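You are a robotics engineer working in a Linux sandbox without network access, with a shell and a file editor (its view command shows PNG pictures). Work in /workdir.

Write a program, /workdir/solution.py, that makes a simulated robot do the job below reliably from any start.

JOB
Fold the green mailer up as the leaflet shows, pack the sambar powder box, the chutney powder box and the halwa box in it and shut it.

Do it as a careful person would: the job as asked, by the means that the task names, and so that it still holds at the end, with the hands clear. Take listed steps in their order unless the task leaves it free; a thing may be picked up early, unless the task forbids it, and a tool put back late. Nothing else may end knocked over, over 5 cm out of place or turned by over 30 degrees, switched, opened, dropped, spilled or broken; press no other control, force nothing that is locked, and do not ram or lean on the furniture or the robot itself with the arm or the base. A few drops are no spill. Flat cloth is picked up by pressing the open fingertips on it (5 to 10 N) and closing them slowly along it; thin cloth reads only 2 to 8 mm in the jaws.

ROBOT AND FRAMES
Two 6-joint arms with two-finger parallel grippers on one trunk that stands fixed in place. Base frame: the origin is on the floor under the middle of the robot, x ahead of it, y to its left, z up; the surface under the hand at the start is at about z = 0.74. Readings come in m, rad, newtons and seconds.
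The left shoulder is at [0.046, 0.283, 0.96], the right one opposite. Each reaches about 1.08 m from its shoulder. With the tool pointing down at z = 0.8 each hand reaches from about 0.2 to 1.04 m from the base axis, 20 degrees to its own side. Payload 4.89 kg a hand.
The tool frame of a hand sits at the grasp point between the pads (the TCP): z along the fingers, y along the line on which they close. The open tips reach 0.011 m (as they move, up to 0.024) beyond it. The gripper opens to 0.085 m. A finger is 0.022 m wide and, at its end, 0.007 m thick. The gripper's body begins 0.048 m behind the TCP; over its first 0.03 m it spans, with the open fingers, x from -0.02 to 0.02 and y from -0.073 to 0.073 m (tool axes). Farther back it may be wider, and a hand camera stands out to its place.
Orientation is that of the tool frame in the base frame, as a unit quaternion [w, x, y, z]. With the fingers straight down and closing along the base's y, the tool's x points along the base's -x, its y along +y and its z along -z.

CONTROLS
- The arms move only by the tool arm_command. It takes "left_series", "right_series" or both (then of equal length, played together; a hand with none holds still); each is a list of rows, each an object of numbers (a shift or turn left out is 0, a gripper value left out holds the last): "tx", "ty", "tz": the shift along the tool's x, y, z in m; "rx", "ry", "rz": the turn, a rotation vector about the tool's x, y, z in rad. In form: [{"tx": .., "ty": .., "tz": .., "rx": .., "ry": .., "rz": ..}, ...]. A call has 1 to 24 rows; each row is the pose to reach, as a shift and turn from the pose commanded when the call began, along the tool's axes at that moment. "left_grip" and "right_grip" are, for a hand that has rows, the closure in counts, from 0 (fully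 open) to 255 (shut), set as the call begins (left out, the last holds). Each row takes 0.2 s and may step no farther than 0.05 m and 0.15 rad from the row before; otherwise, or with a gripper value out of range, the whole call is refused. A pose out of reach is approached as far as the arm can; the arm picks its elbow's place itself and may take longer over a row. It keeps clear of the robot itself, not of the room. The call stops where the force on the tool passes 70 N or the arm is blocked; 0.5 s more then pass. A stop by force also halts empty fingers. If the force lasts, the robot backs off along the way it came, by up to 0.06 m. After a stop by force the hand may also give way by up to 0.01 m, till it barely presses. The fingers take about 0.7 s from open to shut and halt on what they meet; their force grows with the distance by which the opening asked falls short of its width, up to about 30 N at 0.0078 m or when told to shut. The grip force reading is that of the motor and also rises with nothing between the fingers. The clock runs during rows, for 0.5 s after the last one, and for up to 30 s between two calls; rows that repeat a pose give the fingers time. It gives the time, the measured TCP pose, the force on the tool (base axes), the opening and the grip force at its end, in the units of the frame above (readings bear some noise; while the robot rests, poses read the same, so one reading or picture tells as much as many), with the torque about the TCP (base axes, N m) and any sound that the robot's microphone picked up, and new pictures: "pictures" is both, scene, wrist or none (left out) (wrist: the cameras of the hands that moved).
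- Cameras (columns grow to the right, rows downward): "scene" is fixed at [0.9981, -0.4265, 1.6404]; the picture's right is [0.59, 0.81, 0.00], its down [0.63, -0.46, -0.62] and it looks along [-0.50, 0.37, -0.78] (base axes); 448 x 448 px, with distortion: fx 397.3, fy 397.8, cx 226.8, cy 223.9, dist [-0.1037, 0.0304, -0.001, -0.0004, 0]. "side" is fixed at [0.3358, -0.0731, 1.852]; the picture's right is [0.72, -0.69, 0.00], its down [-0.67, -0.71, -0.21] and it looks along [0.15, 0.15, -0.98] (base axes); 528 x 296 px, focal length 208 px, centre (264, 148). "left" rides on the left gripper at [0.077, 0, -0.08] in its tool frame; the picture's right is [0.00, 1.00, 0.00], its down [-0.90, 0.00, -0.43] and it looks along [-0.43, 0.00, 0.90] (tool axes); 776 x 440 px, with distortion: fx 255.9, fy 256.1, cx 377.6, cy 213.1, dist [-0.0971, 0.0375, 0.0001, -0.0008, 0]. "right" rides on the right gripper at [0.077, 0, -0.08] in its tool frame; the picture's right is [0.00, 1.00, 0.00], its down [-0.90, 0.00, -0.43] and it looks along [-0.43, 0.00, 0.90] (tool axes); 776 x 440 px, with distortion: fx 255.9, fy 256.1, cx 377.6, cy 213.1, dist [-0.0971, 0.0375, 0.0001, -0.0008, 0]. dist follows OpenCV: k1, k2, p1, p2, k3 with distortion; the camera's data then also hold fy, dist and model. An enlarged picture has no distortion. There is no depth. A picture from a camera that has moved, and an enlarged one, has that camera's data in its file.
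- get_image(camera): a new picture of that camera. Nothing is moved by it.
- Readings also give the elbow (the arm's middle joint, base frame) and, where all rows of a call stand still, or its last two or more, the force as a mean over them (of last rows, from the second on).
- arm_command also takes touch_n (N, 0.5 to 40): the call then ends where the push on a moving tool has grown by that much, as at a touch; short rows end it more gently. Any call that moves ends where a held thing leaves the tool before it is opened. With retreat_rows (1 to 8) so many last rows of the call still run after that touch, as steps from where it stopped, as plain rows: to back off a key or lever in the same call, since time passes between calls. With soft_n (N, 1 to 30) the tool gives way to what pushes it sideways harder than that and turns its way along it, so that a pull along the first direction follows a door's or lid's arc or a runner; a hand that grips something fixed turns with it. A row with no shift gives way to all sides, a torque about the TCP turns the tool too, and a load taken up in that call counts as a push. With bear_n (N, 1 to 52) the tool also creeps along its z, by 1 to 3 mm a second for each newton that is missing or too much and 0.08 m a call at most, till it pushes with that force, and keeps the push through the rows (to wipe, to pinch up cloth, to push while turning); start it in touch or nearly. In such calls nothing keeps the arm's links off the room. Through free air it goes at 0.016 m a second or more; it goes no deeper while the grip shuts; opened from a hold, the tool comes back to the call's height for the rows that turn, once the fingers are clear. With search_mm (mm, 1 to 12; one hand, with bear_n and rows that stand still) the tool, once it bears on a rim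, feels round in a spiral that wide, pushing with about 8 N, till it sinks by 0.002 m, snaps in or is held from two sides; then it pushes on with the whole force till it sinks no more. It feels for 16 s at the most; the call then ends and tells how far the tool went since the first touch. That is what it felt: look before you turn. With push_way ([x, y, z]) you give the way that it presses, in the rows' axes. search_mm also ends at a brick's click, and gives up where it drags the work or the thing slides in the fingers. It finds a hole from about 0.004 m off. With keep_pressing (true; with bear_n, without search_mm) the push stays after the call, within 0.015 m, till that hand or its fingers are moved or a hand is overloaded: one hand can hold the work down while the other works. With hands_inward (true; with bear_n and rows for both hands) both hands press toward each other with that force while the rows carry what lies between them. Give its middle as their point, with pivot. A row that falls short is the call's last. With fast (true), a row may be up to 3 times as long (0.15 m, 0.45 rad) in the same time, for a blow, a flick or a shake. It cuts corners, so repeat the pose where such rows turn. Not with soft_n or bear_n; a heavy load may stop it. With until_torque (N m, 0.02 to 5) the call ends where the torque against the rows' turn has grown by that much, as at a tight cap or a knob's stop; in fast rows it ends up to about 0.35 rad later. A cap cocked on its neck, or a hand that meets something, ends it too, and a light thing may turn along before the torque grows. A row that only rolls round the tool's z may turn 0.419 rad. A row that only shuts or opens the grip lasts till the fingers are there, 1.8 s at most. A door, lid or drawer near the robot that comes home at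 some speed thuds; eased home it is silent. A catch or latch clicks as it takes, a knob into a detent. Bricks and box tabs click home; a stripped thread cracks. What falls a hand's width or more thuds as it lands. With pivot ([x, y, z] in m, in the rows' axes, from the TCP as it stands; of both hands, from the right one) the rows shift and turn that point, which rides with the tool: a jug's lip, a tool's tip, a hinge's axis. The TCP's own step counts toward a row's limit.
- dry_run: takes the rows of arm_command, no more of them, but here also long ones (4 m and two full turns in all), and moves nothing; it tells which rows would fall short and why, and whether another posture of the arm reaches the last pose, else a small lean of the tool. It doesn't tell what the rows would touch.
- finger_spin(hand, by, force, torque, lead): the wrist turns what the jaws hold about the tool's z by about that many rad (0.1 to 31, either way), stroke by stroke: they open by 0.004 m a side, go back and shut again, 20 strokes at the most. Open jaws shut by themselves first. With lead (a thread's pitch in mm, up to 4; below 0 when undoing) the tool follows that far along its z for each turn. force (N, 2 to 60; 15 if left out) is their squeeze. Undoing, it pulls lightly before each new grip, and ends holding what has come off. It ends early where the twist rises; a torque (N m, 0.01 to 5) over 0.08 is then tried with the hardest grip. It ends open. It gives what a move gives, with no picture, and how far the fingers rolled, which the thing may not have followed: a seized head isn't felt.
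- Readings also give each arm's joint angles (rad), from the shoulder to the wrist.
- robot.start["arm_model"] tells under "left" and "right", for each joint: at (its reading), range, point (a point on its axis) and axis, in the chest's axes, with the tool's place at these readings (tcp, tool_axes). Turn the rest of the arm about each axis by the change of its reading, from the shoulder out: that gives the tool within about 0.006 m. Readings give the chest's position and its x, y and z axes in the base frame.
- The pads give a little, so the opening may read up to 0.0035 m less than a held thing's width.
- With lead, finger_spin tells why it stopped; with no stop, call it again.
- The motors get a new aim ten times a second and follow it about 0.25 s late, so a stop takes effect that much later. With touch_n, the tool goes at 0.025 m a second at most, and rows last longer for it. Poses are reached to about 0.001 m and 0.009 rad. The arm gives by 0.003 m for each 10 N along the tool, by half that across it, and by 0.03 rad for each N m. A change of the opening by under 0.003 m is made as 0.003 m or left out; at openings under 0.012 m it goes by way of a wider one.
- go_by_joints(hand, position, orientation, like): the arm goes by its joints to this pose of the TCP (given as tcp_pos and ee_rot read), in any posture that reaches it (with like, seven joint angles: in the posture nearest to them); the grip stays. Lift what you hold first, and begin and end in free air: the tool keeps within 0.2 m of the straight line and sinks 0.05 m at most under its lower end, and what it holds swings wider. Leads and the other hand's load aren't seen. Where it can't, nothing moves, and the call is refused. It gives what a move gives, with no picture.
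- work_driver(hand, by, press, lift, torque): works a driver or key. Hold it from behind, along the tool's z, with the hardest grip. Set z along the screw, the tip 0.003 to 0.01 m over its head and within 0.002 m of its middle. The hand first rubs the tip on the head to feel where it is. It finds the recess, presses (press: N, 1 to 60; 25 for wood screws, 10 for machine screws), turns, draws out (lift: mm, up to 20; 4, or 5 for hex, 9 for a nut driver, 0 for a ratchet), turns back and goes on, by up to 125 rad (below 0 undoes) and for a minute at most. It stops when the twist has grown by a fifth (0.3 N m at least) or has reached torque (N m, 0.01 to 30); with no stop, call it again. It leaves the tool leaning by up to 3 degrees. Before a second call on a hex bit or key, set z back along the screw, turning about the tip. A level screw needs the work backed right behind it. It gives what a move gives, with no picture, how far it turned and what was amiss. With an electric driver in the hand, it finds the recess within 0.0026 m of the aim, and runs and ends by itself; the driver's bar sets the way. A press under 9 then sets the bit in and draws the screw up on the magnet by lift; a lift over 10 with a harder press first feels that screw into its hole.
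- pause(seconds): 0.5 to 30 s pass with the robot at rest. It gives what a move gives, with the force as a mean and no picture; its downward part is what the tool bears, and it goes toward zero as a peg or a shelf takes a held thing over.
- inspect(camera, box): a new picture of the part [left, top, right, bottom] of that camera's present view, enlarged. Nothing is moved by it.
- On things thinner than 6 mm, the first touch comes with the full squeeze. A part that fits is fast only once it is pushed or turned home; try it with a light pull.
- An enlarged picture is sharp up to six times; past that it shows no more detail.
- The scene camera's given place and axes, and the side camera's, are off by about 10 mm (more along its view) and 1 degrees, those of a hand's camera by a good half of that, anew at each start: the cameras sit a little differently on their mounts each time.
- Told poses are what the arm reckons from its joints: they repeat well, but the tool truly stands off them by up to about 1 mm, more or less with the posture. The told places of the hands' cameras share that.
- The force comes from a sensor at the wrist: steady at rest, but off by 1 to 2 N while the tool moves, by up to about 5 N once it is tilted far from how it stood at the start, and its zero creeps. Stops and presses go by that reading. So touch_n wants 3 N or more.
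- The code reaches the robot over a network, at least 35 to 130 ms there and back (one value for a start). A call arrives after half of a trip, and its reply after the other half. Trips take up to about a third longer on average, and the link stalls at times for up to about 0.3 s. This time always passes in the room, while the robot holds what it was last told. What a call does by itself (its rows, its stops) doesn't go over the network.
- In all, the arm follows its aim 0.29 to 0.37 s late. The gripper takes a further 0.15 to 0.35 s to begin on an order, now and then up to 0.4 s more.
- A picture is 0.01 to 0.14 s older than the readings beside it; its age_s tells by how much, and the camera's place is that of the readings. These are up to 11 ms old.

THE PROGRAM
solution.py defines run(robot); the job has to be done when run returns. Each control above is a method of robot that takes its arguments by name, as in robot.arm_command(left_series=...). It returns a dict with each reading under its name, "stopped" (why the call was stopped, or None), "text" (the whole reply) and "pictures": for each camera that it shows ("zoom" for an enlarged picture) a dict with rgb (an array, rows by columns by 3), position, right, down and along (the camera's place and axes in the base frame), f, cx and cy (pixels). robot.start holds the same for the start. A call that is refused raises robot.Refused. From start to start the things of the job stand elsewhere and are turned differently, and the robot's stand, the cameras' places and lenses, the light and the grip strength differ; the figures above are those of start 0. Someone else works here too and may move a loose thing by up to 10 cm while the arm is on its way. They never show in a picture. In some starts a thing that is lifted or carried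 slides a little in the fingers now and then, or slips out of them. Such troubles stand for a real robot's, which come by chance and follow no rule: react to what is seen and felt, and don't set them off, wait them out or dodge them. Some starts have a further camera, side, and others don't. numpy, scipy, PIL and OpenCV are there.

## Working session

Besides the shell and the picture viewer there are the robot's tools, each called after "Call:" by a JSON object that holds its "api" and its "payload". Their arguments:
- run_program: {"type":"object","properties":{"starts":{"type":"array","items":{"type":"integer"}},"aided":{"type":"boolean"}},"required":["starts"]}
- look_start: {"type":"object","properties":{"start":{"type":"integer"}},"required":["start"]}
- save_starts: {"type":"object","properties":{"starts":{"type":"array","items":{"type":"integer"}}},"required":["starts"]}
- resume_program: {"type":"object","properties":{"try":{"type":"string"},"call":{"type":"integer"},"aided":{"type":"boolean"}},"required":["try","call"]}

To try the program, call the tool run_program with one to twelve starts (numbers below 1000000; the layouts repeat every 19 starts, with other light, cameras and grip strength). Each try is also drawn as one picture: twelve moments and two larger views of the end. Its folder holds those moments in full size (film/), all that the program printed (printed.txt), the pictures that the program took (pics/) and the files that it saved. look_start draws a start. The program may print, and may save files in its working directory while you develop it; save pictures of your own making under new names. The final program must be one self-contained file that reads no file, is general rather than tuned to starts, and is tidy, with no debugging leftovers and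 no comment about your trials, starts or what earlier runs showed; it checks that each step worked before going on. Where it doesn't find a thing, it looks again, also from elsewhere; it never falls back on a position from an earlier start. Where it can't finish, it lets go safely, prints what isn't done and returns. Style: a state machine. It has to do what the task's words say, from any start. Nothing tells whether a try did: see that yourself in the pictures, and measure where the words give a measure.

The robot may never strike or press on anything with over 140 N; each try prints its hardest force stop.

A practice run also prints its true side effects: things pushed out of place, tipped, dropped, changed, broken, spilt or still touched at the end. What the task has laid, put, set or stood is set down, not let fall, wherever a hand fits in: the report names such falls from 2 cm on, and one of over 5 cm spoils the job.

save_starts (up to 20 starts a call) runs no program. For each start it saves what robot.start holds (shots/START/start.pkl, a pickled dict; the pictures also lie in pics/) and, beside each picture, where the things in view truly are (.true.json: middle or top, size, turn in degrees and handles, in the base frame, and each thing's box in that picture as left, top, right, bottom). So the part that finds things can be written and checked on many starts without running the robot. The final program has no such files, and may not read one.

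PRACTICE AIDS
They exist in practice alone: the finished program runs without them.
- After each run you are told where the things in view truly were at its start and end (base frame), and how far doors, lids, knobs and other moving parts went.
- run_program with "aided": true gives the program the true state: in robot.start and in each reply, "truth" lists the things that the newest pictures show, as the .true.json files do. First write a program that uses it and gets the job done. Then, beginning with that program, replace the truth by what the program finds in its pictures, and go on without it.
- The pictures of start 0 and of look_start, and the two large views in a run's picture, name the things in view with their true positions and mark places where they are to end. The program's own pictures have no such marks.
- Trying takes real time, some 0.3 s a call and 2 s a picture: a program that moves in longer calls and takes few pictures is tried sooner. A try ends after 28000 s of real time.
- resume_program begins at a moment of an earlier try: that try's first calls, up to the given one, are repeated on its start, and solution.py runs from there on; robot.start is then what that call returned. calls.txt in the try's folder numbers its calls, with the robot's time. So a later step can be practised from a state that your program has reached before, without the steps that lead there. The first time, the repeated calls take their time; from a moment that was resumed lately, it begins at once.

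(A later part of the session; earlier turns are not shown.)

```bash
cd /workdir && cat src/40_hands.py src/50_folding.py
```

```text
# ---------------------------------------------------------------- looking and holding

STIFFNESS = 2.3                         # N for each mm that a hand is held off its aim
CAMERA_PLACE = np.array([0.077, 0.0, -0.08])    # in the tool's frame
SURE, SEEN = 0.75, 0.45                 # shares of the model's edges that are found in the pictures


def other(hand):
    return "left" if hand == "right" else "right"


def looking_at(target, bearing, elevation, distance):
    """The hand's pose that has its camera look at a point (base frame), clear of the fingers."""
    axes = attitude(bearing, 78.0 - elevation, bearing)
    away = np.array([cos(elevation) * cos(bearing), cos(elevation) * sin(bearing), sin(elevation)])
    return target + distance * away - axes @ CAMERA_PLACE, axes


class Hands:
    """What is known of the scene, and the moves that all steps share, told in the mailer's frame."""

    def __init__(self, arms):
        self.arms = arms
        self.mounts = {hand: np.zeros(6) for hand in HANDS}
        self.frame = None
        self.angles = {}
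        self.unsure = set()
        self.locked = set()
        self.boxes = {}
        self.table = None

    def pose(self, point, axes, tool_point=None):
        return self.frame.pose(point, axes, tool_point)

    def where(self, hand, tool_point):
        place, axes = self.arms.pose(hand)
        return self.frame.from_base(place + axes @ tool_point / 1000.0)

    def push(self, hand):
        """The force with which a hand pushes."""
        return -self.frame.axes.T @ self.arms.force(hand)

    def spot(self, name, x, y, **angles):
        return on_panel({**self.angles, **angles}, name, x, y)[0]

    def angle(self, name):
        return self.angles.get(name, 0.0)

    def shift(self, hand, vector, **options):
        return self.arms.shift(hand, self.frame.axes @ vector / 1000.0, **options)

    def follow(self, hand, poses, gap=None, **options):
        self.follow_all({hand: poses}, gap, **options)

    def follow_all(self, ways, gap=None, **options):
        stopped = self.arms.move(ways, gap, **options)
        if stopped:
            raise Trouble(f"a move was stopped ({stopped})")

    def over(self, hand, pose, height):
        """The way to a pose that goes up, across at a height (mm) and down."""
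        (here, axes), level = self.arms.aim[hand], TABLE_Z + height / 1000.0
        way = [(np.r_[here[:2], level], axes)] if here[2] < level else []
        return way + ([(np.r_[pose[0][:2], level], pose[1])] if pose[0][2] < level else []) + [pose]

    def reach(self, hand, pose, gap=None, height=130.0):
        self.follow(hand, self.over(hand, pose, height), gap)

    def views(self, *hands):
        self.arms.rest()
        return [View(self.arms.picture(hand), self.mounts[hand]) for hand in hands]

    def views_from(self, poses, height=200.0):
        self.follow_all({hand: self.over(hand, pose, height) for hand, pose in poses.items()}, 0.0)
        return self.views(*poses)

    def station(self, hand, bearing=130.0, elevation=50.0, distance=0.43):
        """Where a hand stands to look at the mailer."""
        return looking_at(self.frame.to_base((0, 40, 30)), -SIDES[hand] * bearing, elevation, distance)

    def expect(self, angles):
        """Note the angles at which some creases are about to stand; the next look tests them."""
        self.angles.update(angles)
        self.unsure.update(angles)

    def measure(self, views):
        """Fit the mailer to some pictures; tells whether it fits."""
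        free = [name for name in self.angles if name not in self.locked]
        fits = []
        for lost in (False, True):
            shape = Shape(self.frame, self.angles)
            shape, share = fit_shape(views, search_place(views, shape) if lost else shape, free)
            for name in filter(self.unsure.__contains__, PANELS):
                shape = search_angle(views, shape, name)
            fits.append(fit_shape(views, shape, free) if self.unsure else (shape, share))
            if fits[0][1] > SURE:
                break
        shape, share = max(fits, key=lambda fit: fit[1])
        if share > SEEN:
            self.frame, self.angles, self.unsure = shape.frame, shape.angles, set()
        return share > SEEN

    def look(self, *hands):
        """Measure the mailer from the hands' stations, and from other places if need be."""
        for stand in ((), (105.0, 58.0, 0.45), (145.0, 60.0, 0.4)):
            if self.measure(self.views_from({hand: self.station(hand, *stand) for hand in hands})):
                return
        raise Trouble("the mailer does not look as it should")

    def confirm(self, hand):
        """Have the free hand see that the held mailer is where it is taken to be."""
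        frame, angles, unsure = self.frame, self.angles, self.unsure
        self.look(hand)
        if not self.frame.is_near(frame, 9.0, 4.0):
            raise Trouble("the mailer has been moved")
        self.frame, self.angles = frame, {**angles, **{name: self.angles[name] for name in unsure}}

    def touch_down(self, hand, depth):
        if not self.shift(hand, -depth * UP, touch_n=4.0):
            raise Trouble(f"the {hand} hand felt nothing under it")

    def hold(self, hand, point, axes, gap, force, height=130.0):
        """Pin the mailer to the table with the fingertips, and have the other hand see that it lies still."""
        above = [self.pose(np.add(point, z * UP), axes, leading_corner(axes, -UP, gap)) for z in (20, 9, 5)]
        self.follow(hand, self.over(hand, above[0], height) + above[1:], gap)
        self.touch_down(hand, 12.0)
        self.arms.loaded[hand] = True
        along = self.frame.axes.T @ self.arms.aim[hand][1][:, 2]
        self.shift(hand, unit(along - 0.7 * UP) * force / 2.5)
        missing = -force * UP - self.push(hand)
        if np.linalg.norm(missing) > 0.15 * force:
            self.shift(hand, missing / 3.0)
        self.confirm(other(hand))

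    def unload(self, hand):
        """The pose at which a pressing hand stands, to go to before it is lifted."""
        self.arms.loaded[hand] = False
        place, axes = self.arms.pose(hand)
        return place + 0.002 * UP, axes

    def let_go(self, *hands, height=110.0):
        poses = {hand: self.unload(hand) for hand in hands}
        self.follow_all({hand: [(place, axes), (place + height / 1000.0 * UP, axes)] for hand, (place, axes) in poses.items()})

    def pinch(self, hand, goal=None):
        """Take the front wall between the fingers, and slide the mailer to a goal; gives the grip."""
        side = SIDES[hand]
        point, axes = np.array([55.0 * side, -HALF_WIDTH, 32.0]), attitude(90 - 90 * side)
        self.reach(hand, self.pose(self.spot("front", 55.0 * side, -LID_Y + 8) * (1, 1, 0) + 32 * UP, axes), 44.0)
        self.follow(hand, [self.pose(point, axes)], 0.0)
        self.arms.rest()
        self.arms.loaded[hand] = True
        self.note(f"pinched {self.arms.gap(hand):.1f}")
        if not 1.2 < self.arms.gap(hand) < 5.0:
            raise Trouble("the front wall is not between the fingers")
        self.angles["front"] = 90.0
        if goal and not self.frame.is_near(goal, 10.0, 2.0):
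            self.follow(hand, [frame.pose(point, axes) for frame in self.frame.way_to(goal)])
            self.frame = goal
        return point, axes

    def unpinch(self, hand):
        self.arms.grip(hand, 30.0)
        self.arms.loaded[hand] = False
        self.shift(hand, 90 * UP)

    def draw_back(self):
        """Open the hands that are near the table a little, and draw them out along their fingers."""
        for hand in HANDS:
            place, axes = self.unload(hand)
            if place[2] < TABLE_Z + 0.26:
                self.arms.go(hand, [(place, axes)], self.arms.gap(hand) + 14.0)
                self.arms.go(hand, [(place - 0.05 * axes[:, 2], axes), (place - 0.09 * axes[:, 2] + 0.03 * UP, axes)])

    def note(self, text):
        pass
# ---------------------------------------------------------------- folding

DWELL = 6.0                             # s for which a fold is kept, so that it takes its set
ROLL_TILT = 12.0                        # degrees by which the hand that rolls a side wall leans to the front
ROLL_GAP = 40.0                         # mm between the fingers that wipe a side wall down
TAKEN_ALONG = 0.75                      # share of the pressing fingertips' turn that the flat blank follows
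BLANK_ENDS = np.array([[(205, 0, CARD), (-205, 0, CARD)], [(0, 266, CARD), (0, -88, CARD)],
                       [(120, 190, CARD), (-130, -88, CARD)], [(-120, 190, CARD), (130, -88, CARD)]])


class Folding(Hands):
    """The moves that make the tray."""

    def slide_blank(self, goal):
        """Press on two far ends of the flat blank, and take it one stroke towards a goal."""
        missing = wrap(goal.yaw - self.frame.yaw) / TAKEN_ALONG
        swing = missing / max(1, np.ceil(abs(missing) / 56.0))
        start, end = self.frame.to_base(MIDDLE), goal.to_base(MIDDLE)
        turning = min(end[0], self.table.turning_x()) if abs(swing) > 12 else end[0]
        corner = (turning, start[1]) if turning < start[0] else (start[0], end[1])
        stops = [Frame(*start[:2], -swing / 2), Frame(*corner, -swing / 2), Frame(turning, end[1], -swing / 2),
                 Frame(turning, end[1], swing / 2)] + [Frame(*end[:2], swing / 2)] * int(swing == missing)
        pairs = stops[0].from_base(self.frame.to_base(BLANK_ENDS))
        ends = max(pairs, key=lambda pair: abs(unit(pair[0] - pair[1])[1]))
        spots = dict(zip(HANDS, sorted(ends, key=lambda spot: -spot[1])))

        def pressing(hand, frame, z):
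            return frame.pose(spots[hand] + z * UP, attitude(-150 * SIDES[hand]))

        self.follow_all({hand: self.over(hand, pressing(hand, stops[0], 20), 120.0)
                         + [pressing(hand, stops[0], z) for z in (9, 5)] for hand in HANDS}, 0.0)
        if not self.arms.move({hand: [pressing(hand, stops[0], -7)] for hand in HANDS}, touch_n=4.0):
            raise Trouble("the hands felt nothing under them")
        self.arms.loaded = dict.fromkeys(HANDS, True)
        frames = stops[:1] * 2 + [frame for one, two in zip(stops, stops[1:]) for frame in one.way_to(two)]
        self.follow_all({hand: [pressing(hand, frame, -4) for frame in frames] for hand in HANDS}, step=0.006)
        self.frame = Frame(stops[-1].x, stops[-1].y, self.frame.yaw + TAKEN_ALONG * swing).moved(*-MIDDLE[:2])
        self.note("slid")
        self.let_go(*HANDS)

    def prise(self, hand, edge, inward, radius, force, last=60.0):
        """Bend a short flat flap up by its cut edge, on the friction of the fingertips."""
        edge, inward = np.array([*edge, 0.0]), np.array([*inward, 0.0])
        axes = attitude(np.degrees(np.arctan2(-inward[1], -inward[0])))
        corner = leading_corner(axes, inward)

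        def at(point):
            return self.pose(point, axes, corner)

        outside = edge - 8 * inward
        self.follow(hand, self.over(hand, at(outside + 15 * UP), 90.0)
                    + [at(outside + z * UP) for z in (8, 5, 3.5, 2, 0.5, -1, -2.5)], 0.0)
        self.arms.loaded[hand] = True
        edge[2] = outside[2] = self.where(hand, corner)[2] + 0.3
        self.follow(hand, [at(outside), at(edge + inward * force / STIFFNESS)], step=0.006)
        found = (self.where(hand, corner) - edge) @ inward
        felt = self.push(hand) @ inward
        lead = (2 * force - felt) / STIFFNESS - found
        self.note(f"edge found {found:.1f} felt {felt:.1f} lead {lead:.1f} level {edge[2]:.1f}")
        edge += found * inward

        def raised(angle):
            return edge + radius * ((1 - cos(angle)) * inward + sin(angle) * UP)

        self.follow(hand, [at(raised(a) + lead * (cos(0.8 * a) * inward - sin(0.8 * a) * UP))
                           for a in span(0, last, 5)])
        self.note("prised")
        self.follow(hand, [at(raised(last - 10) - 6 * inward), at(outside + 45 * UP)])
        self.arms.loaded[hand] = False

    def swing(self, hand, wall, x, end, shape):
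        """Bring a fingertip under the raised end of a wall and push the wall upright."""
        way = -1 if wall == "front" else 1
        poses = []
        for angle in span(self.angles[wall], 100, 5):
            axes = attitude(90 * way, np.interp(angle, (0, 50), (10, 18)), 90 * way)
            edge = self.spot(end[0], x, end[1], **shape(angle))
            overlap = min(np.interp(angle, (30, 100), (25, 18)), edge[2] - 4.0)
            poses.append(self.pose(edge + overlap * axes[:, 2], axes, tip(0, -PAD_HALF_WIDTH)))
        outside = (poses[0][0] + self.frame.axes @ (0, 0.012 * way, 0), poses[0][1])
        above = [(outside[0] + z * UP, outside[1]) for z in (0.018, 0.008, 0.003, 0.0)]
        self.expect({wall: 86.0})
        self.follow(hand, self.over(hand, above[0], 70.0) + above[1:] + poses, 0.0)
        self.note("swung")

    def overbend(self, hand, wall, x, last=149.0):
        """Lay an upright wall far over and keep it there, so that it springs back to upright."""
        way = -1 if wall == "front" else 1

        def behind(angle):
            axes = attitude(90 * way, np.interp(angle, (60, 100, 140), (35, 18, 10)), 90 * way)
            point = self.spot(wall, x, way * (LID_Y - 7), **{wall: angle})
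            return self.pose(point - (0, way, 0), axes, tip(0, -PAD_HALF_WIDTH))

        self.follow(hand, [behind(angle) for angle in span(102, last, 7)])
        self.arms.loaded[hand] = True
        self.arms.rest(DWELL)
        self.note("overbent")
        place, axes = behind(70)
        self.follow(hand, [behind(angle) for angle in span(last - 10, 70, 14)]
                    + [(place + self.frame.axes @ (0, 0.025 * way, 0.02), axes)])
        self.arms.loaded[hand] = False

    def raise_front(self):
        self.hold("right", (20, 25, CARD), attitude(90, 22, 90), OPEN, 38.0)
        if self.angle("front") < 12:
            self.expect({"front": 26.0})
            self.prise("left", (-26, -LID_Y), (0, 1), HEIGHT, 15.0)
            self.confirm("left")
        if self.angle("front") >= 12:
            self.swing("left", "front", -26.0, ("front", -LID_Y), lambda angle: {"front": angle})
            self.overbend("left", "front", -26.0)
        self.let_go(*HANDS)

    def raise_tuck(self):
        self.hold("left", (-15, 150, CARD), attitude(-90, 18, -90), OPEN, 38.0)
        self.expect({"tuck": 24.0})
        self.prise("right", (20, END_Y), (0, -1), END_Y - TUCK_Y, 14.0, 55.0)
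        self.let_go(*HANDS)

    def raise_back(self):
        self.hold("left", (-158, -15, CARD), attitude(180, 30, 180), 40.0, 30.0)
        self.angles = {"back": 0.0, "lid": 0.0, **self.angles}
        self.swing("right", "back", -30.0, ("tuck", END_Y), lambda angle: {"back": angle, "lid": min(angle, 10.0)})
        corner = self.spot("lid", -30, TUCK_Y, back=100, lid=8) + (0, 2, 0)
        self.follow("right", [self.pose(corner, attitude(90, 18, 90), tip(0, -PAD_HALF_WIDTH))])
        self.overbend("right", "back", -30.0)
        self.angles["lid"] = 5.0
        self.follow("right", [self.pose((230, 130, 110), attitude(0, 20, 0))])
        self.let_go("left")

    def sideways(self, hand, lean, bearing=0.0):
        """Tool axes for a hand that reaches in from its own side, the camera to the front."""
        side = SIDES[hand]
        return turn("z", side * bearing) @ attitude(-90, lean, 90 - 90 * side)

    def fold_ear(self, hand, wall):
        side, way = SIDES[hand], (-1 if wall == "front" else 1)
        name = f"{hand} {wall} ear"
        radius = 42 if wall == "back" else 35
        axes = self.sideways(hand, 54, -8 if wall == "back" else 0)

        def behind(angle):
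            point, panel = on_panel({**self.angles, name: angle}, name, side * (EAR_X + radius), way * (HALF_WIDTH + 17))
            corner = leading_corner(axes, panel[:, 2])
            point[2] = 11.0 + (axes @ (corner - leading_corner(axes, -UP)))[2]
            return self.pose(point + np.interp(angle, (110, 150), (0, 2)) * panel[:, 2], axes, corner)

        def drawn_back(pose, by):
            return pose[0] - by * pose[1][:, 2], pose[1]

        poses = [behind(angle) for angle in span(-30, 152, 10)]
        self.expect({name: 89.0})
        self.follow(hand, self.over(hand, drawn_back(poses[0], 0.07), 110.0) + poses, 0.0)
        self.arms.rest(DWELL)
        self.follow(hand, [behind(angle) for angle in span(135, 80, 18)] + [drawn_back(behind(80), 0.09)])

    def square_back(self, hand):
        """Push the back wall up against the stop that its ear makes."""
        side = SIDES[hand]
        axes = self.sideways(hand, 54, 28)
        corner = leading_corner(axes, np.array([0.0, -1.0, 0.0]))

        def behind(y, x=88.0):
            return self.pose((side * x, HALF_WIDTH + y, 48), axes, corner)

        self.follow(hand, [behind(0, 210), behind(35, 170), behind(22), behind(8), behind(-3)])
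        self.arms.rest(DWELL)
        self.follow(hand, [behind(25), behind(35, 170), behind(0, 220)])
        self.angles["back"] = 85.0

    def raise_flap(self, hand, grip):
        """Tip the tray, put a finger under the side flap and stand the flap up."""
        side, holder = SIDES[hand], other(hand)
        edge = np.array([-side * HALF_LENGTH, 0.0, 0.0])
        inward = np.array([-side, 0.0, 0.0])

        def tipped(angle):
            tilt = turn("y", -side * angle)
            return self.pose(edge + tilt @ (grip[0] - edge), tilt @ grip[1])

        def under(angle, gap=0.0):
            axes = (turn("x", np.interp(angle, (35, 85), (5, ROLL_TILT)))
                    @ attitude(-90, np.interp(angle, (25, 80), (35, 0)), 90 - 90 * side))
            bends = {f"{hand} outer": angle, f"{hand} top": 3, f"{hand} inner": 3}
            end = on_panel(bends, f"{hand} inner", side * END_X, 0.0)[0]
            back = tip(gap, 0, np.sign(inward @ axes[:, 1]) * (gap / 2 + PAD_THICKNESS))
            return self.pose(end + 18 * axes[:, 2], axes, back)

        first = under(17)
        outside = (first[0] - self.frame.axes @ inward * 0.025, first[1])
        self.follow(hand, self.over(hand, outside, 120.0), 0.0)
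        self.follow(holder, [tipped(angle) for angle in (3, 6, 9)])
        self.expect({f"{hand} outer": 60.0, f"{hand} top": 45.0, f"{hand} inner": 55.0})
        self.follow(hand, [first, under(20)])
        self.arms.loaded[hand] = True
        self.follow_all({holder: [tipped(angle) for angle in (7, 5, 3, 1.5, 0)],
                         hand: [under(angle) for angle in (22, 24, 26, 28, 30)]})
        self.follow(hand, [under(angle) for angle in span(36, 72, 9)])
        self.follow(hand, [under(angle, ROLL_GAP) for angle in (76, 80, 85, 90)], ROLL_GAP)
        self.note("upright")

    def roll_flap(self, hand):
        """Wipe the upright flap's upper half in and down, and press its tabs home with the palm."""
        side = SIDES[hand]
        upright, leaning = (turn("x", tilt) @ attitude(-90) for tilt in (ROLL_TILT, 38.0))
        way = np.sign(-side * upright[0, 1])

        def on_wall(bend):
            bends = {f"{hand} outer": 90, f"{hand} top": 0.62 * bend, f"{hand} inner": 0.38 * bend}
            point = on_panel(bends, f"{hand} inner", side * (INNER_X + ROLL_GAP - 2), 0.0)[0]
            return self.pose(point, upright, tip(ROLL_GAP, PAD_HALF_WIDTH, way * (ROLL_GAP / 2 + PAD_THICKNESS)))

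        def astride(gap, *heights, axes=upright, y=0.0):
            outer_pad = tip(gap, PAD_HALF_WIDTH, -way * gap / 2)
            return [self.pose((side * (HALF_LENGTH + 2), y, z), axes, outer_pad) for z in heights]

        def low(gap, *heights):
            return astride(gap, *heights, axes=leaning, y=12.0)

        self.follow(hand, [on_wall(bend) for bend in span(12, 82, 14)] + astride(ROLL_GAP, 66, 54, 42, 30))
        self.note("wiped")
        self.follow(hand, astride(29, 28, 28), 29.0)
        clicks = self.arms.clicks
        for squeeze in (8.3, 9.3, 7.3, 8.3):
            self.follow(hand, astride(19, 28, 29, 30), 19.0)
            self.note(f"gap {self.arms.gap(hand):.1f}")
            self.follow(hand, astride(11, *span(32, 42, 2)), 3.0)
            self.note(f"gap {self.arms.gap(hand):.1f}")
            self.follow(hand, astride(12, 40, 38) + low(12, 34, 22, 15), 12.5)
            self.follow(hand, low(10, 15, 15, 15, 11, 7, 4), squeeze)
            self.note(f"gap {self.arms.gap(hand):.1f}")
            if self.arms.gap(hand) < 12.0:
                self.shift(hand, -UP * np.clip(42.0 + self.push(hand)[2], 0.0, 35.0) / STIFFNESS, step=0.003)
            self.note(f"pressed, gap {self.arms.gap(hand):.1f} z {self.where(hand, tip(9, 11))[2]:.1f}")
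            self.follow(hand, low(12, 12, 20, 38), 15.0)
            if self.arms.clicks >= clicks + 2:
                break
        self.arms.loaded[hand] = False
        self.follow(hand, low(14, 50, 90), 26.0)
        self.note("rolled")
        if self.arms.clicks == clicks:
            raise Trouble(f"the {hand} wall's tabs did not click home")
        home = {"outer": 89.5, "top": 86.0, "inner": 94.0, "front ear": 89.5, "back ear": 89.5}
        self.angles.update({f"{hand} {part}": angle for part, angle in home.items()})
        self.locked.update(f"{hand} {part}" for part in home)
        self.unsure -= self.locked
        if f"{other(hand)} inner" in self.locked:
            self.angles.update(front=89.5, back=89.5)
            self.locked.update(("front", "back"))
```

```bash
cd /workdir && cat src/60_packing.py src/70_closing.py src/80_job.py
```

```text
# ---------------------------------------------------------------- packing

TRAY_LEAN = 15.0                        # degrees by which a hand in the tray leans away from the open lid
TRAY_AXES = attitude(-90, TRAY_LEAN, -90)
BOX_Y = 3.5
GRIP_HEIGHT = 8.0                       # mm from a held box's bottom to the fingertips


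def facing(hand, box):
    """Of a box's two frames, the one that the wrist reaches more easily."""
    return Frame(box.x, box.y, wrap(2 * box.yaw, 2 * (ROLL_MIDDLE[hand] - 90)) / 2)


def gripping(frame, name, z, lean=TRAY_LEAN):
    """The pose of a hand that holds a box across its width, z above the table."""
    return frame.pose((0, 0, GRIP_HEIGHT + z), attitude(-90, lean, -90), tip(BOXES[name][1]))


class Packing(Folding):
    """The moves with the boxes."""

    def hand_for(self, name):
        return "left" if self.boxes[name].y > self.frame.y else "right"

    def lean_for(self, hand, name):
        """The lean with which a hand reaches a box without folding the arm too far."""
        box = facing(hand, self.boxes[name])
        room = {lean: min(arm_span(hand, gripping(box, name, 0, lean)), 0.175) for lean in (TRAY_LEAN, 0.0, -12.0, 24.0, -24.0)}
        return max(room, key=room.get)

    def see_box(self, hand, name, near, z=0.0):
        """Where a box is, if it is close to where it is expected (z: of its bottom); else None."""
        box, contrast = fit_box(self.views(hand)[0], name, near, BOX_HEIGHT + z, 15.0, 18.0)
        self.note(f"{name} seen {near.from_base(box.origin)[:2]} {box.yaw - near.yaw:.1f} contrast {contrast:.2f}")
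        return box if contrast > CLEAR else None

    def find_box(self, name):
        """Look for a box from above its last known place, then all over the table."""
        last = self.boxes.pop(name, None)
        targets = [(last.x, last.y)] if last else []
        for x, y in targets + [(0.5, 0.4), (0.5, -0.4), (0.75, 0.35), (0.75, -0.35), (0.4, 0.1), (0.7, -0.1)]:
            hand = "left" if y > 0 else "right"
            pose = looking_at(np.array([x, y, TABLE_Z]), -SIDES[hand] * 150.0, 68.0, 0.42)
            self.boxes.update(search_boxes(self.views_from({hand: pose}, 290.0), [name]))
            self.follow(hand, [self.station(hand)])
            if name in self.boxes:
                return
        raise Trouble(f"the {name} box is nowhere to be seen")

    def see_tray(self):
        """name: place in the mailer's frame, for the boxes that lie in the tray."""
        views = self.views_from({"right": looking_at(self.frame.origin, self.frame.yaw - 90.0, 76.0, 0.41)}, 290.0)
        guesses = [self.frame.moved(x, 0.0) for x in (-50, 0, 50)]
        found = search_boxes(views, BOXES, guesses, BOX_HEIGHT + CARD, 27.0)
        self.follow("right", [self.station("right")])
        self.boxes.update(found)
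        self.note(f"tray {[(name, self.frame.from_base(box.origin)[:2], round(wrap(2 * (box.yaw - self.frame.yaw)) / 2)) for name, box in found.items()]}")
        return {name: self.frame.from_base(box.origin) for name, box in found.items()}

    def pick(self, hand, name):
        """Take a box across its width; tells whether it is in the fingers."""
        width, lean = BOXES[name][1], self.lean_for(hand, name)
        box = facing(hand, self.boxes[name])
        self.follow(hand, self.over(hand, gripping(box, name, 45, lean), 110.0 if abs(box.y) > 0.3 else 280.0), width + 26)
        box = self.see_box(hand, name, box)
        if box:
            self.follow(hand, [gripping(box, name, 22, lean)])
            touched = self.arms.go(hand, [gripping(box, name, 0, lean)], touch_n=5.0)
            seen = self.see_box(hand, name, box)
            if seen and not touched and seen.is_near(box, 9.0, 6.0):
                self.follow(hand, [gripping(seen, name, 0, lean)] * 3, width - 7)
                self.note(f"gripped {self.arms.gap(hand):.1f} lean {lean}")
                if abs(self.arms.gap(hand) - width) < 3.0:
                    self.boxes[name] = seen
                    self.arms.carrying[hand] = name, lean
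                    return True
                self.arms.grip(hand, width + 20)
        self.shift(hand, 60 * UP)
        return False

    def holding(self, hand, frame, z):
        name, lean = self.arms.carrying[hand]
        return gripping(frame, name, z, lean)

    def holds_box(self, hand):
        return abs(self.arms.gap(hand) - BOXES[self.arms.carrying[hand][0]][1]) < 4.0

    def carry(self, hand, poses):
        if self.arms.go(hand, poses) or not self.holds_box(hand):
            raise Trouble("a box has slipped")

    def set_down(self, hand, frame, floor, opening):
        """Lower the held box till it stands, and open the fingers."""
        self.carry(hand, [self.holding(hand, frame, floor + 10)])
        self.touch_down(hand, 15.0)
        name, lean = self.arms.carrying.pop(hand)
        self.note(f"down {self.where(hand, tip(BOXES[name][1]))}")
        self.arms.grip(hand, BOXES[name][1] + opening)
        self.follow(hand, [gripping(frame, name, floor + 22, lean)])
        self.boxes[name] = frame

    def set_aside(self, name):
        """Move a box to a free spot beside the working room, from which it is easily taken."""
        hand, others = self.hand_for(name), [box for key, box in self.boxes.items() if key != name]
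        spot = self.table.parking(self.boxes[name], others, self.frame)
        if not self.pick(hand, name):
            self.find_box(name)
            return
        start = self.boxes[name]
        self.carry(hand, [self.holding(hand, frame, 26) for frame in [start] + start.way_to(spot)[1::2] + [spot]])
        self.set_down(hand, spot, 0.0, 16.0)

    def put(self, hand, name, x):
        """Carry the held box round the open lid and stand it in the tray."""
        def at(x, y, z):
            return gripping(self.frame.moved(x, y), name, z)

        start = self.boxes[name]
        self.carry(hand, [gripping(start, name, 30), at(SIDES[hand] * 290, -14, 30), at(SIDES[hand] * 200, -14, 80)])
        held = self.see_box(hand, name, self.frame.moved(SIDES[hand] * 200, -14), 80)
        if held is None:
            raise Trouble(f"the {name} box does not sit right in the fingers")
        y = BOX_Y - 14 - self.frame.from_base(held.origin)[1]
        self.carry(hand, [at(x, y - 17, 80), at(x, y - 5, 68), at(x, y, 42)])
        self.set_down(hand, self.frame.moved(x, y), CARD, 5.0)
        self.follow(hand, [at(x, -25, 90)])

    def put_back(self, hand):
        """Take a box that is still in the fingers back to where it was picked up."""
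        start, (place, axes) = self.boxes[self.arms.carrying[hand][0]], self.arms.pose(hand)
        if abs(place[1]) < 0.29 and self.locked:
            beside = self.holding(hand, self.frame.moved(SIDES[hand] * 290, -14), 80)
            self.carry(hand, [(np.r_[place[:2], beside[0][2]], axes), beside])
        self.carry(hand, [self.holding(hand, start, 30)])
        self.set_down(hand, start, 0.0, 16.0)

    def spread(self, hand):
        """Push the first two boxes apart with the backs of the opening fingers."""
        def at(y, z, gap):
            return self.pose((0, y, z), TRAY_AXES, tip(gap))

        self.follow(hand, [at(-25, 95, 0), at(BOX_Y, 40, 0), at(BOX_Y, 12, 0)], 0.0)
        for gap in (20, 38, 56):
            self.follow(hand, [at(BOX_Y, 12, gap)], gap)
        self.follow(hand, [at(BOX_Y, 12, 56)], 48.0)
        self.follow(hand, [at(BOX_Y, 35, 48), at(-25, 95, 48)])

    def gather(self, hand):
        """Slide the outer boxes in towards the middle one, with the fingertips on their tops."""
        def at(x, y, z):
            return self.pose((x, y, z), TRAY_AXES, tip(0, PAD_HALF_WIDTH))

        self.follow(hand, [at(0, -25, 95)], 0.0)
        for side in (-1, 1):
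            self.follow(hand, [at(side * 54, BOX_Y, 55), at(side * 58, BOX_Y, 30)])
            self.touch_down(hand, 12.0)
            level = self.where(hand, tip(0, PAD_HALF_WIDTH))[2] - 1.5
            self.arms.loaded[hand] = True
            self.follow(hand, [at(side * x, BOX_Y, level) for x in (58, 54, 50, 46, 43, 43)])
            self.arms.loaded[hand] = False
            self.follow(hand, [at(side * 43, BOX_Y, 50)])
        self.follow(hand, [at(20, -25, 95)])
# ---------------------------------------------------------------- closing

STRADDLE_GAP = 46.0


class Closing(Packing):
    """The moves that shut the mailer."""

    def bend_tuck(self, hand, last=110.0):
        """Press on the end of the tuck flap from above, and take it round its crease."""
        axes = attitude(-90)

        def on(angle, sunk):
            late = np.interp(angle, (60, 100), (0, 1))
            return self.pose(self.spot("tuck", 0, END_Y - 7 * late, tuck=angle) - sunk * UP, axes, tip(0, -8 * late))

        first = self.angle("tuck")
        self.expect({"tuck": 63.0})
        self.follow(hand, self.over(hand, on(first, -25), 290.0) + [on(first, -8), on(first, 0), on(first, 3)], 0.0)
        self.arms.loaded[hand] = True
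        self.note("on the tuck")
        self.follow(hand, [on(angle, np.interp(angle, (30, 80), (4, 1))) for angle in span(first, last, 6)])
        self.arms.rest(DWELL)
        self.note("tuck over")
        self.arms.loaded[hand] = False
        self.follow(hand, [on(angle, 0) for angle in span(last - 10, 60, 10)] + [on(55, -50)])

    def fold_wing(self, hand, last=158.0):
        side, name = SIDES[hand], f"{hand} wing"
        axes = self.sideways(hand, 58, -10)

        def behind(angle):
            point, panel = on_panel({**self.angles, name: angle}, name, side * (WING_X + 40), 174.0)
            overshoot = np.interp(angle, (0, 60, 100, 150), (0, 4, 0, 10))
            return self.pose(point + overshoot * panel[:, 2], axes, leading_corner(axes, panel[:, 2]))

        def drawn_back(pose, by):
            return pose[0] - by * pose[1][:, 2], pose[1]

        poses = [behind(angle) for angle in span(-40, last, 10)]
        self.expect({name: 95.0})
        self.follow(hand, self.over(hand, drawn_back(poses[0], 0.08), 150.0) + poses, 0.0)
        self.arms.rest(DWELL)
        self.note("wing over")
        self.follow(hand, [behind(angle) for angle in span(140, 80, 20)] + [drawn_back(behind(80), 0.12)])

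    def straddle(self, lid, tuck, camera, forward=0.0):
        """The pose with one fingertip on the lid and the other on the tuck flap."""
        angles = {**self.angles, "lid": lid - self.angles["back"], "tuck": tuck}
        front = on_panel(angles, "tuck", 0.0, TUCK_Y + 38)[0]
        corner, panel = on_panel(angles, "lid", 0.0, TUCK_Y)
        along, across = (front - corner) @ panel[:, 1], (front - corner) @ panel[:, 2]
        rear = corner + (along - np.sqrt(STRADDLE_GAP ** 2 - across ** 2)) * panel[:, 1]
        line = unit(front - rear)
        axes = turn("x", np.degrees(np.arctan2(-line[2], -line[1]))) @ attitude(camera)
        return self.pose((front + rear) / 2 + forward * panel[:, 1], axes, tip(STRADDLE_GAP))

    def lower_lid(self, hand):
        """Bring the lid down with the tuck flap held in, so that the flap enters behind the front wall."""
        camera = 90 - 90 * SIDES[hand]
        lid, tuck = self.angle("back") + self.angle("lid"), self.angle("tuck")
        first = self.straddle(lid, tuck - 8, camera)
        self.follow(hand, self.over(hand, (first[0] - 0.05 * first[1][:, 2], first[1]), 280.0) + [first], STRADDLE_GAP)
        self.arms.loaded[hand] = True
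        self.note("astride")
        self.expect({"lid": 170.0 - self.angle("back"), "tuck": 98.0})
        bends = ((lid, lid + 20, 135, 152, 160), (tuck, 92, 108, 108, 103))
        self.follow(hand, [self.straddle(angle, np.interp(angle, *bends), camera) for angle in span(lid, 158, 3.5)])
        self.note("entered")
        self.follow(hand, [self.straddle(158, 104, camera, forward) for forward in (5, 10, 15)]
                    + [self.straddle(angle, 104, camera, 15) for angle in span(161, 171, 3)])
        self.note("lowered")
        self.arms.loaded[hand] = False
        self.follow(hand, [self.straddle(angle, 104, camera, 15) for angle in span(166, 146, 7)])
        self.shift(hand, 50 * UP)
        self.unsure.discard("tuck")

    def press_lid(self, hand):
        def at(z):
            return self.pose((0, -38, z), attitude(-90))

        self.follow(hand, self.over(hand, at(105), 170.0) + [at(z) for z in (95, 85, 78)], 0.0)
        self.arms.go(hand, [at(HEIGHT - 1.5)], touch_n=14.0)
        self.arms.rest(DWELL)
        self.note("pressed")
        self.follow(hand, [at(75), at(130)])
        self.angles["tuck"] = 89.0
        self.expect({"lid": 181.0 - self.angle("back")})
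# ---------------------------------------------------------------- the job

# state: (what it does, how often it may be entered)
STATES = {
    "survey": ("finding the mailer and the boxes", 3),
    "clear": ("setting the boxes aside", 12),
    "align": ("turning the blank to face the robot", 14),
    "front": ("folding the front wall", 7),
    "back": ("folding the back wall", 10),
    "ears": ("folding the ears", 9),
    "sides": ("rolling the side walls", 8),
    "pack": ("packing the boxes", 18),
    "wings": ("folding the lid's wings", 8),
    "shut": ("shutting the lid", 10),
}
SURVEY_STANDS = (((0.40, 0.30), 180.0, 78.0), ((0.60, 0.06), 90.0, 55.0), ((0.68, 0.22), 180.0, 52.0))


class Job(Closing):
    """The state machine. After each move the mailer is measured; a state then acts again or names the next."""

    def __init__(self, arms):
        super().__init__(arms)
        self.tries = Counter()

    def run(self, state="survey"):
        order, moved = list(STATES), False
        while self.tries[state] < STATES[state][1]:
            self.tries[state] += 1
            try:
                if moved and self.table:
                    self.look(*HANDS)
                moved = not getattr(self, state)()
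            except (Trouble, self.arms.robot.Refused) as trouble:
                print(f"While {STATES[state][0]}: {trouble}")
                self.recover()
                moved = True
            if not moved and state == order[-1]:
                print("The mailer is folded, packed and shut.")
                return
            if not moved:
                state = order[order.index(state) + 1]
        print("Not done:", ", ".join(STATES[name][0] for name in order[order.index(state):]))

    def recover(self):
        """Put down what is carried, and get both hands clear of the work."""
        self.note("recover")
        try:
            for hand in filter(self.holds_box, list(self.arms.carrying)):
                self.put_back(hand)
        except Trouble as trouble:
            print(f"While putting a box back: {trouble}")
        self.arms.carrying.clear()
        with suppress(Trouble):
            self.draw_back()

    def survey(self):
        """Calibrate the hand cameras on the blank, and map the table."""
        views, nearer = [], 0.04 * (self.tries["survey"] - 1)
        for (x, y), bearing, elevation in SURVEY_STANDS:
            views += self.views_from({hand: looking_at(np.array([x + nearer, -side * y, TABLE_Z]), -side * bearing, elevation, 0.46)
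                                      for hand, side in SIDES.items()}, 300.0)
        blank, share = fit_shape(views, search_blank(views), mounts=list(self.mounts.values()))
        if share < 0.8:
            return False
        self.frame = blank.frame
        self.boxes = search_boxes(views, BOXES)
        for name in BOXES.keys() - self.boxes.keys():
            self.find_box(name)
        self.table = Table(views, self.frame, self.boxes.values())
        self.note(f"surveyed {share:.2f} near {self.table.near:.3f} far {self.table.far[88:152].min():.3f} turning {self.table.turning_x():.3f}")
        return True

    def clear(self):
        crowding = [name for name, box in self.boxes.items() if abs(box.y) < WORKING_HALF_WIDTH]
        if crowding:
            self.set_aside(max(crowding, key=lambda name: abs(self.boxes[name].y)))
        return not crowding

    def align(self):
        goal = self.table.place(0.52, 0.16, 0.315)
        if self.frame.is_near(goal, 16.0, 5.0):
            return True
        self.slide_blank(goal)
        return False

    def front(self):
        if self.angle("front") > 76:
            return True
        self.raise_front()
        return False

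    def back(self):
        goal = self.table.place(0.47, 0.085, 0.345)
        if self.angle("back") > 76:
            return True
        if not self.frame.is_near(goal, 12.0, 4.0):
            self.pinch("left", goal)
            self.unpinch("left")
        elif self.angle("tuck") < 12:
            self.raise_tuck()
        else:
            self.raise_back()
        return False

    def take_hold(self, hand):
        """Have the other hand hold the mailer at the working place; gives its grip."""
        grip = self.pinch(other(hand), self.table.place(0.47, 0.085, 0.25))
        self.confirm(hand)
        return grip

    def ears(self):
        for hand in ("right", "left"):
            walls = [wall for wall in ("back", "front") if self.angle(f"{hand} {wall} ear") < 78]
            if walls:
                self.take_hold(hand)
                for wall in walls:
                    self.fold_ear(hand, wall)
                self.unpinch(other(hand))
                return False
        return True

    def sides(self):
        for hand in ("right", "left"):
            if f"{hand} inner" not in self.locked:
                grip = self.take_hold(hand)
                if self.angle("back") < 86:
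                    self.square_back(hand)
                    self.note("squared")
                self.raise_flap(hand, grip)
                self.roll_flap(hand)
                self.unpinch(other(hand))
                return False
        return True

    def pack(self):
        inside = self.see_tray()
        places = sorted(place[0] for place in inside.values())
        missing = [name for name in BOXES if name not in inside]
        if not missing:
            if max(-places[0], places[-1]) < 60:
                return True
            self.gather("right")
        elif len(places) == 2 and min(-places[0], places[1]) < 54:
            self.spread("right")
        else:
            name, hand = missing[0], self.hand_for(missing[0])
            if self.lean_for(hand, name) != TRAY_LEAN:
                self.set_aside(name)
            elif self.pick(hand, name):
                self.put(hand, name, (-38, 38, 0)[len(places)])
            else:
                self.find_box(name)
        return False

    def wings(self):
        for hand in ("right", "left"):
            if self.angle(f"{hand} wing") < 89:
                self.take_hold(hand)
                self.fold_wing(hand, 158.0 + 2.0 * (self.tries["wings"] - 1))
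                self.unpinch(other(hand))
                return False
        return True

    def shut(self):
        slope = self.angle("back") + self.angle("lid")
        if slope > 174 and self.tries["press"]:
            return True
        if slope > 160:
            self.tries["press"] += 1
            self.press_lid("left")
        elif self.angle("tuck") < 48:
            self.bend_tuck("left")
        else:
            self.follow("right", [self.station("right", 100.0, 40.0, 0.45)])
            self.lower_lid("left")
        return False


def run(robot):
    Job(Arms(robot)).run()
```

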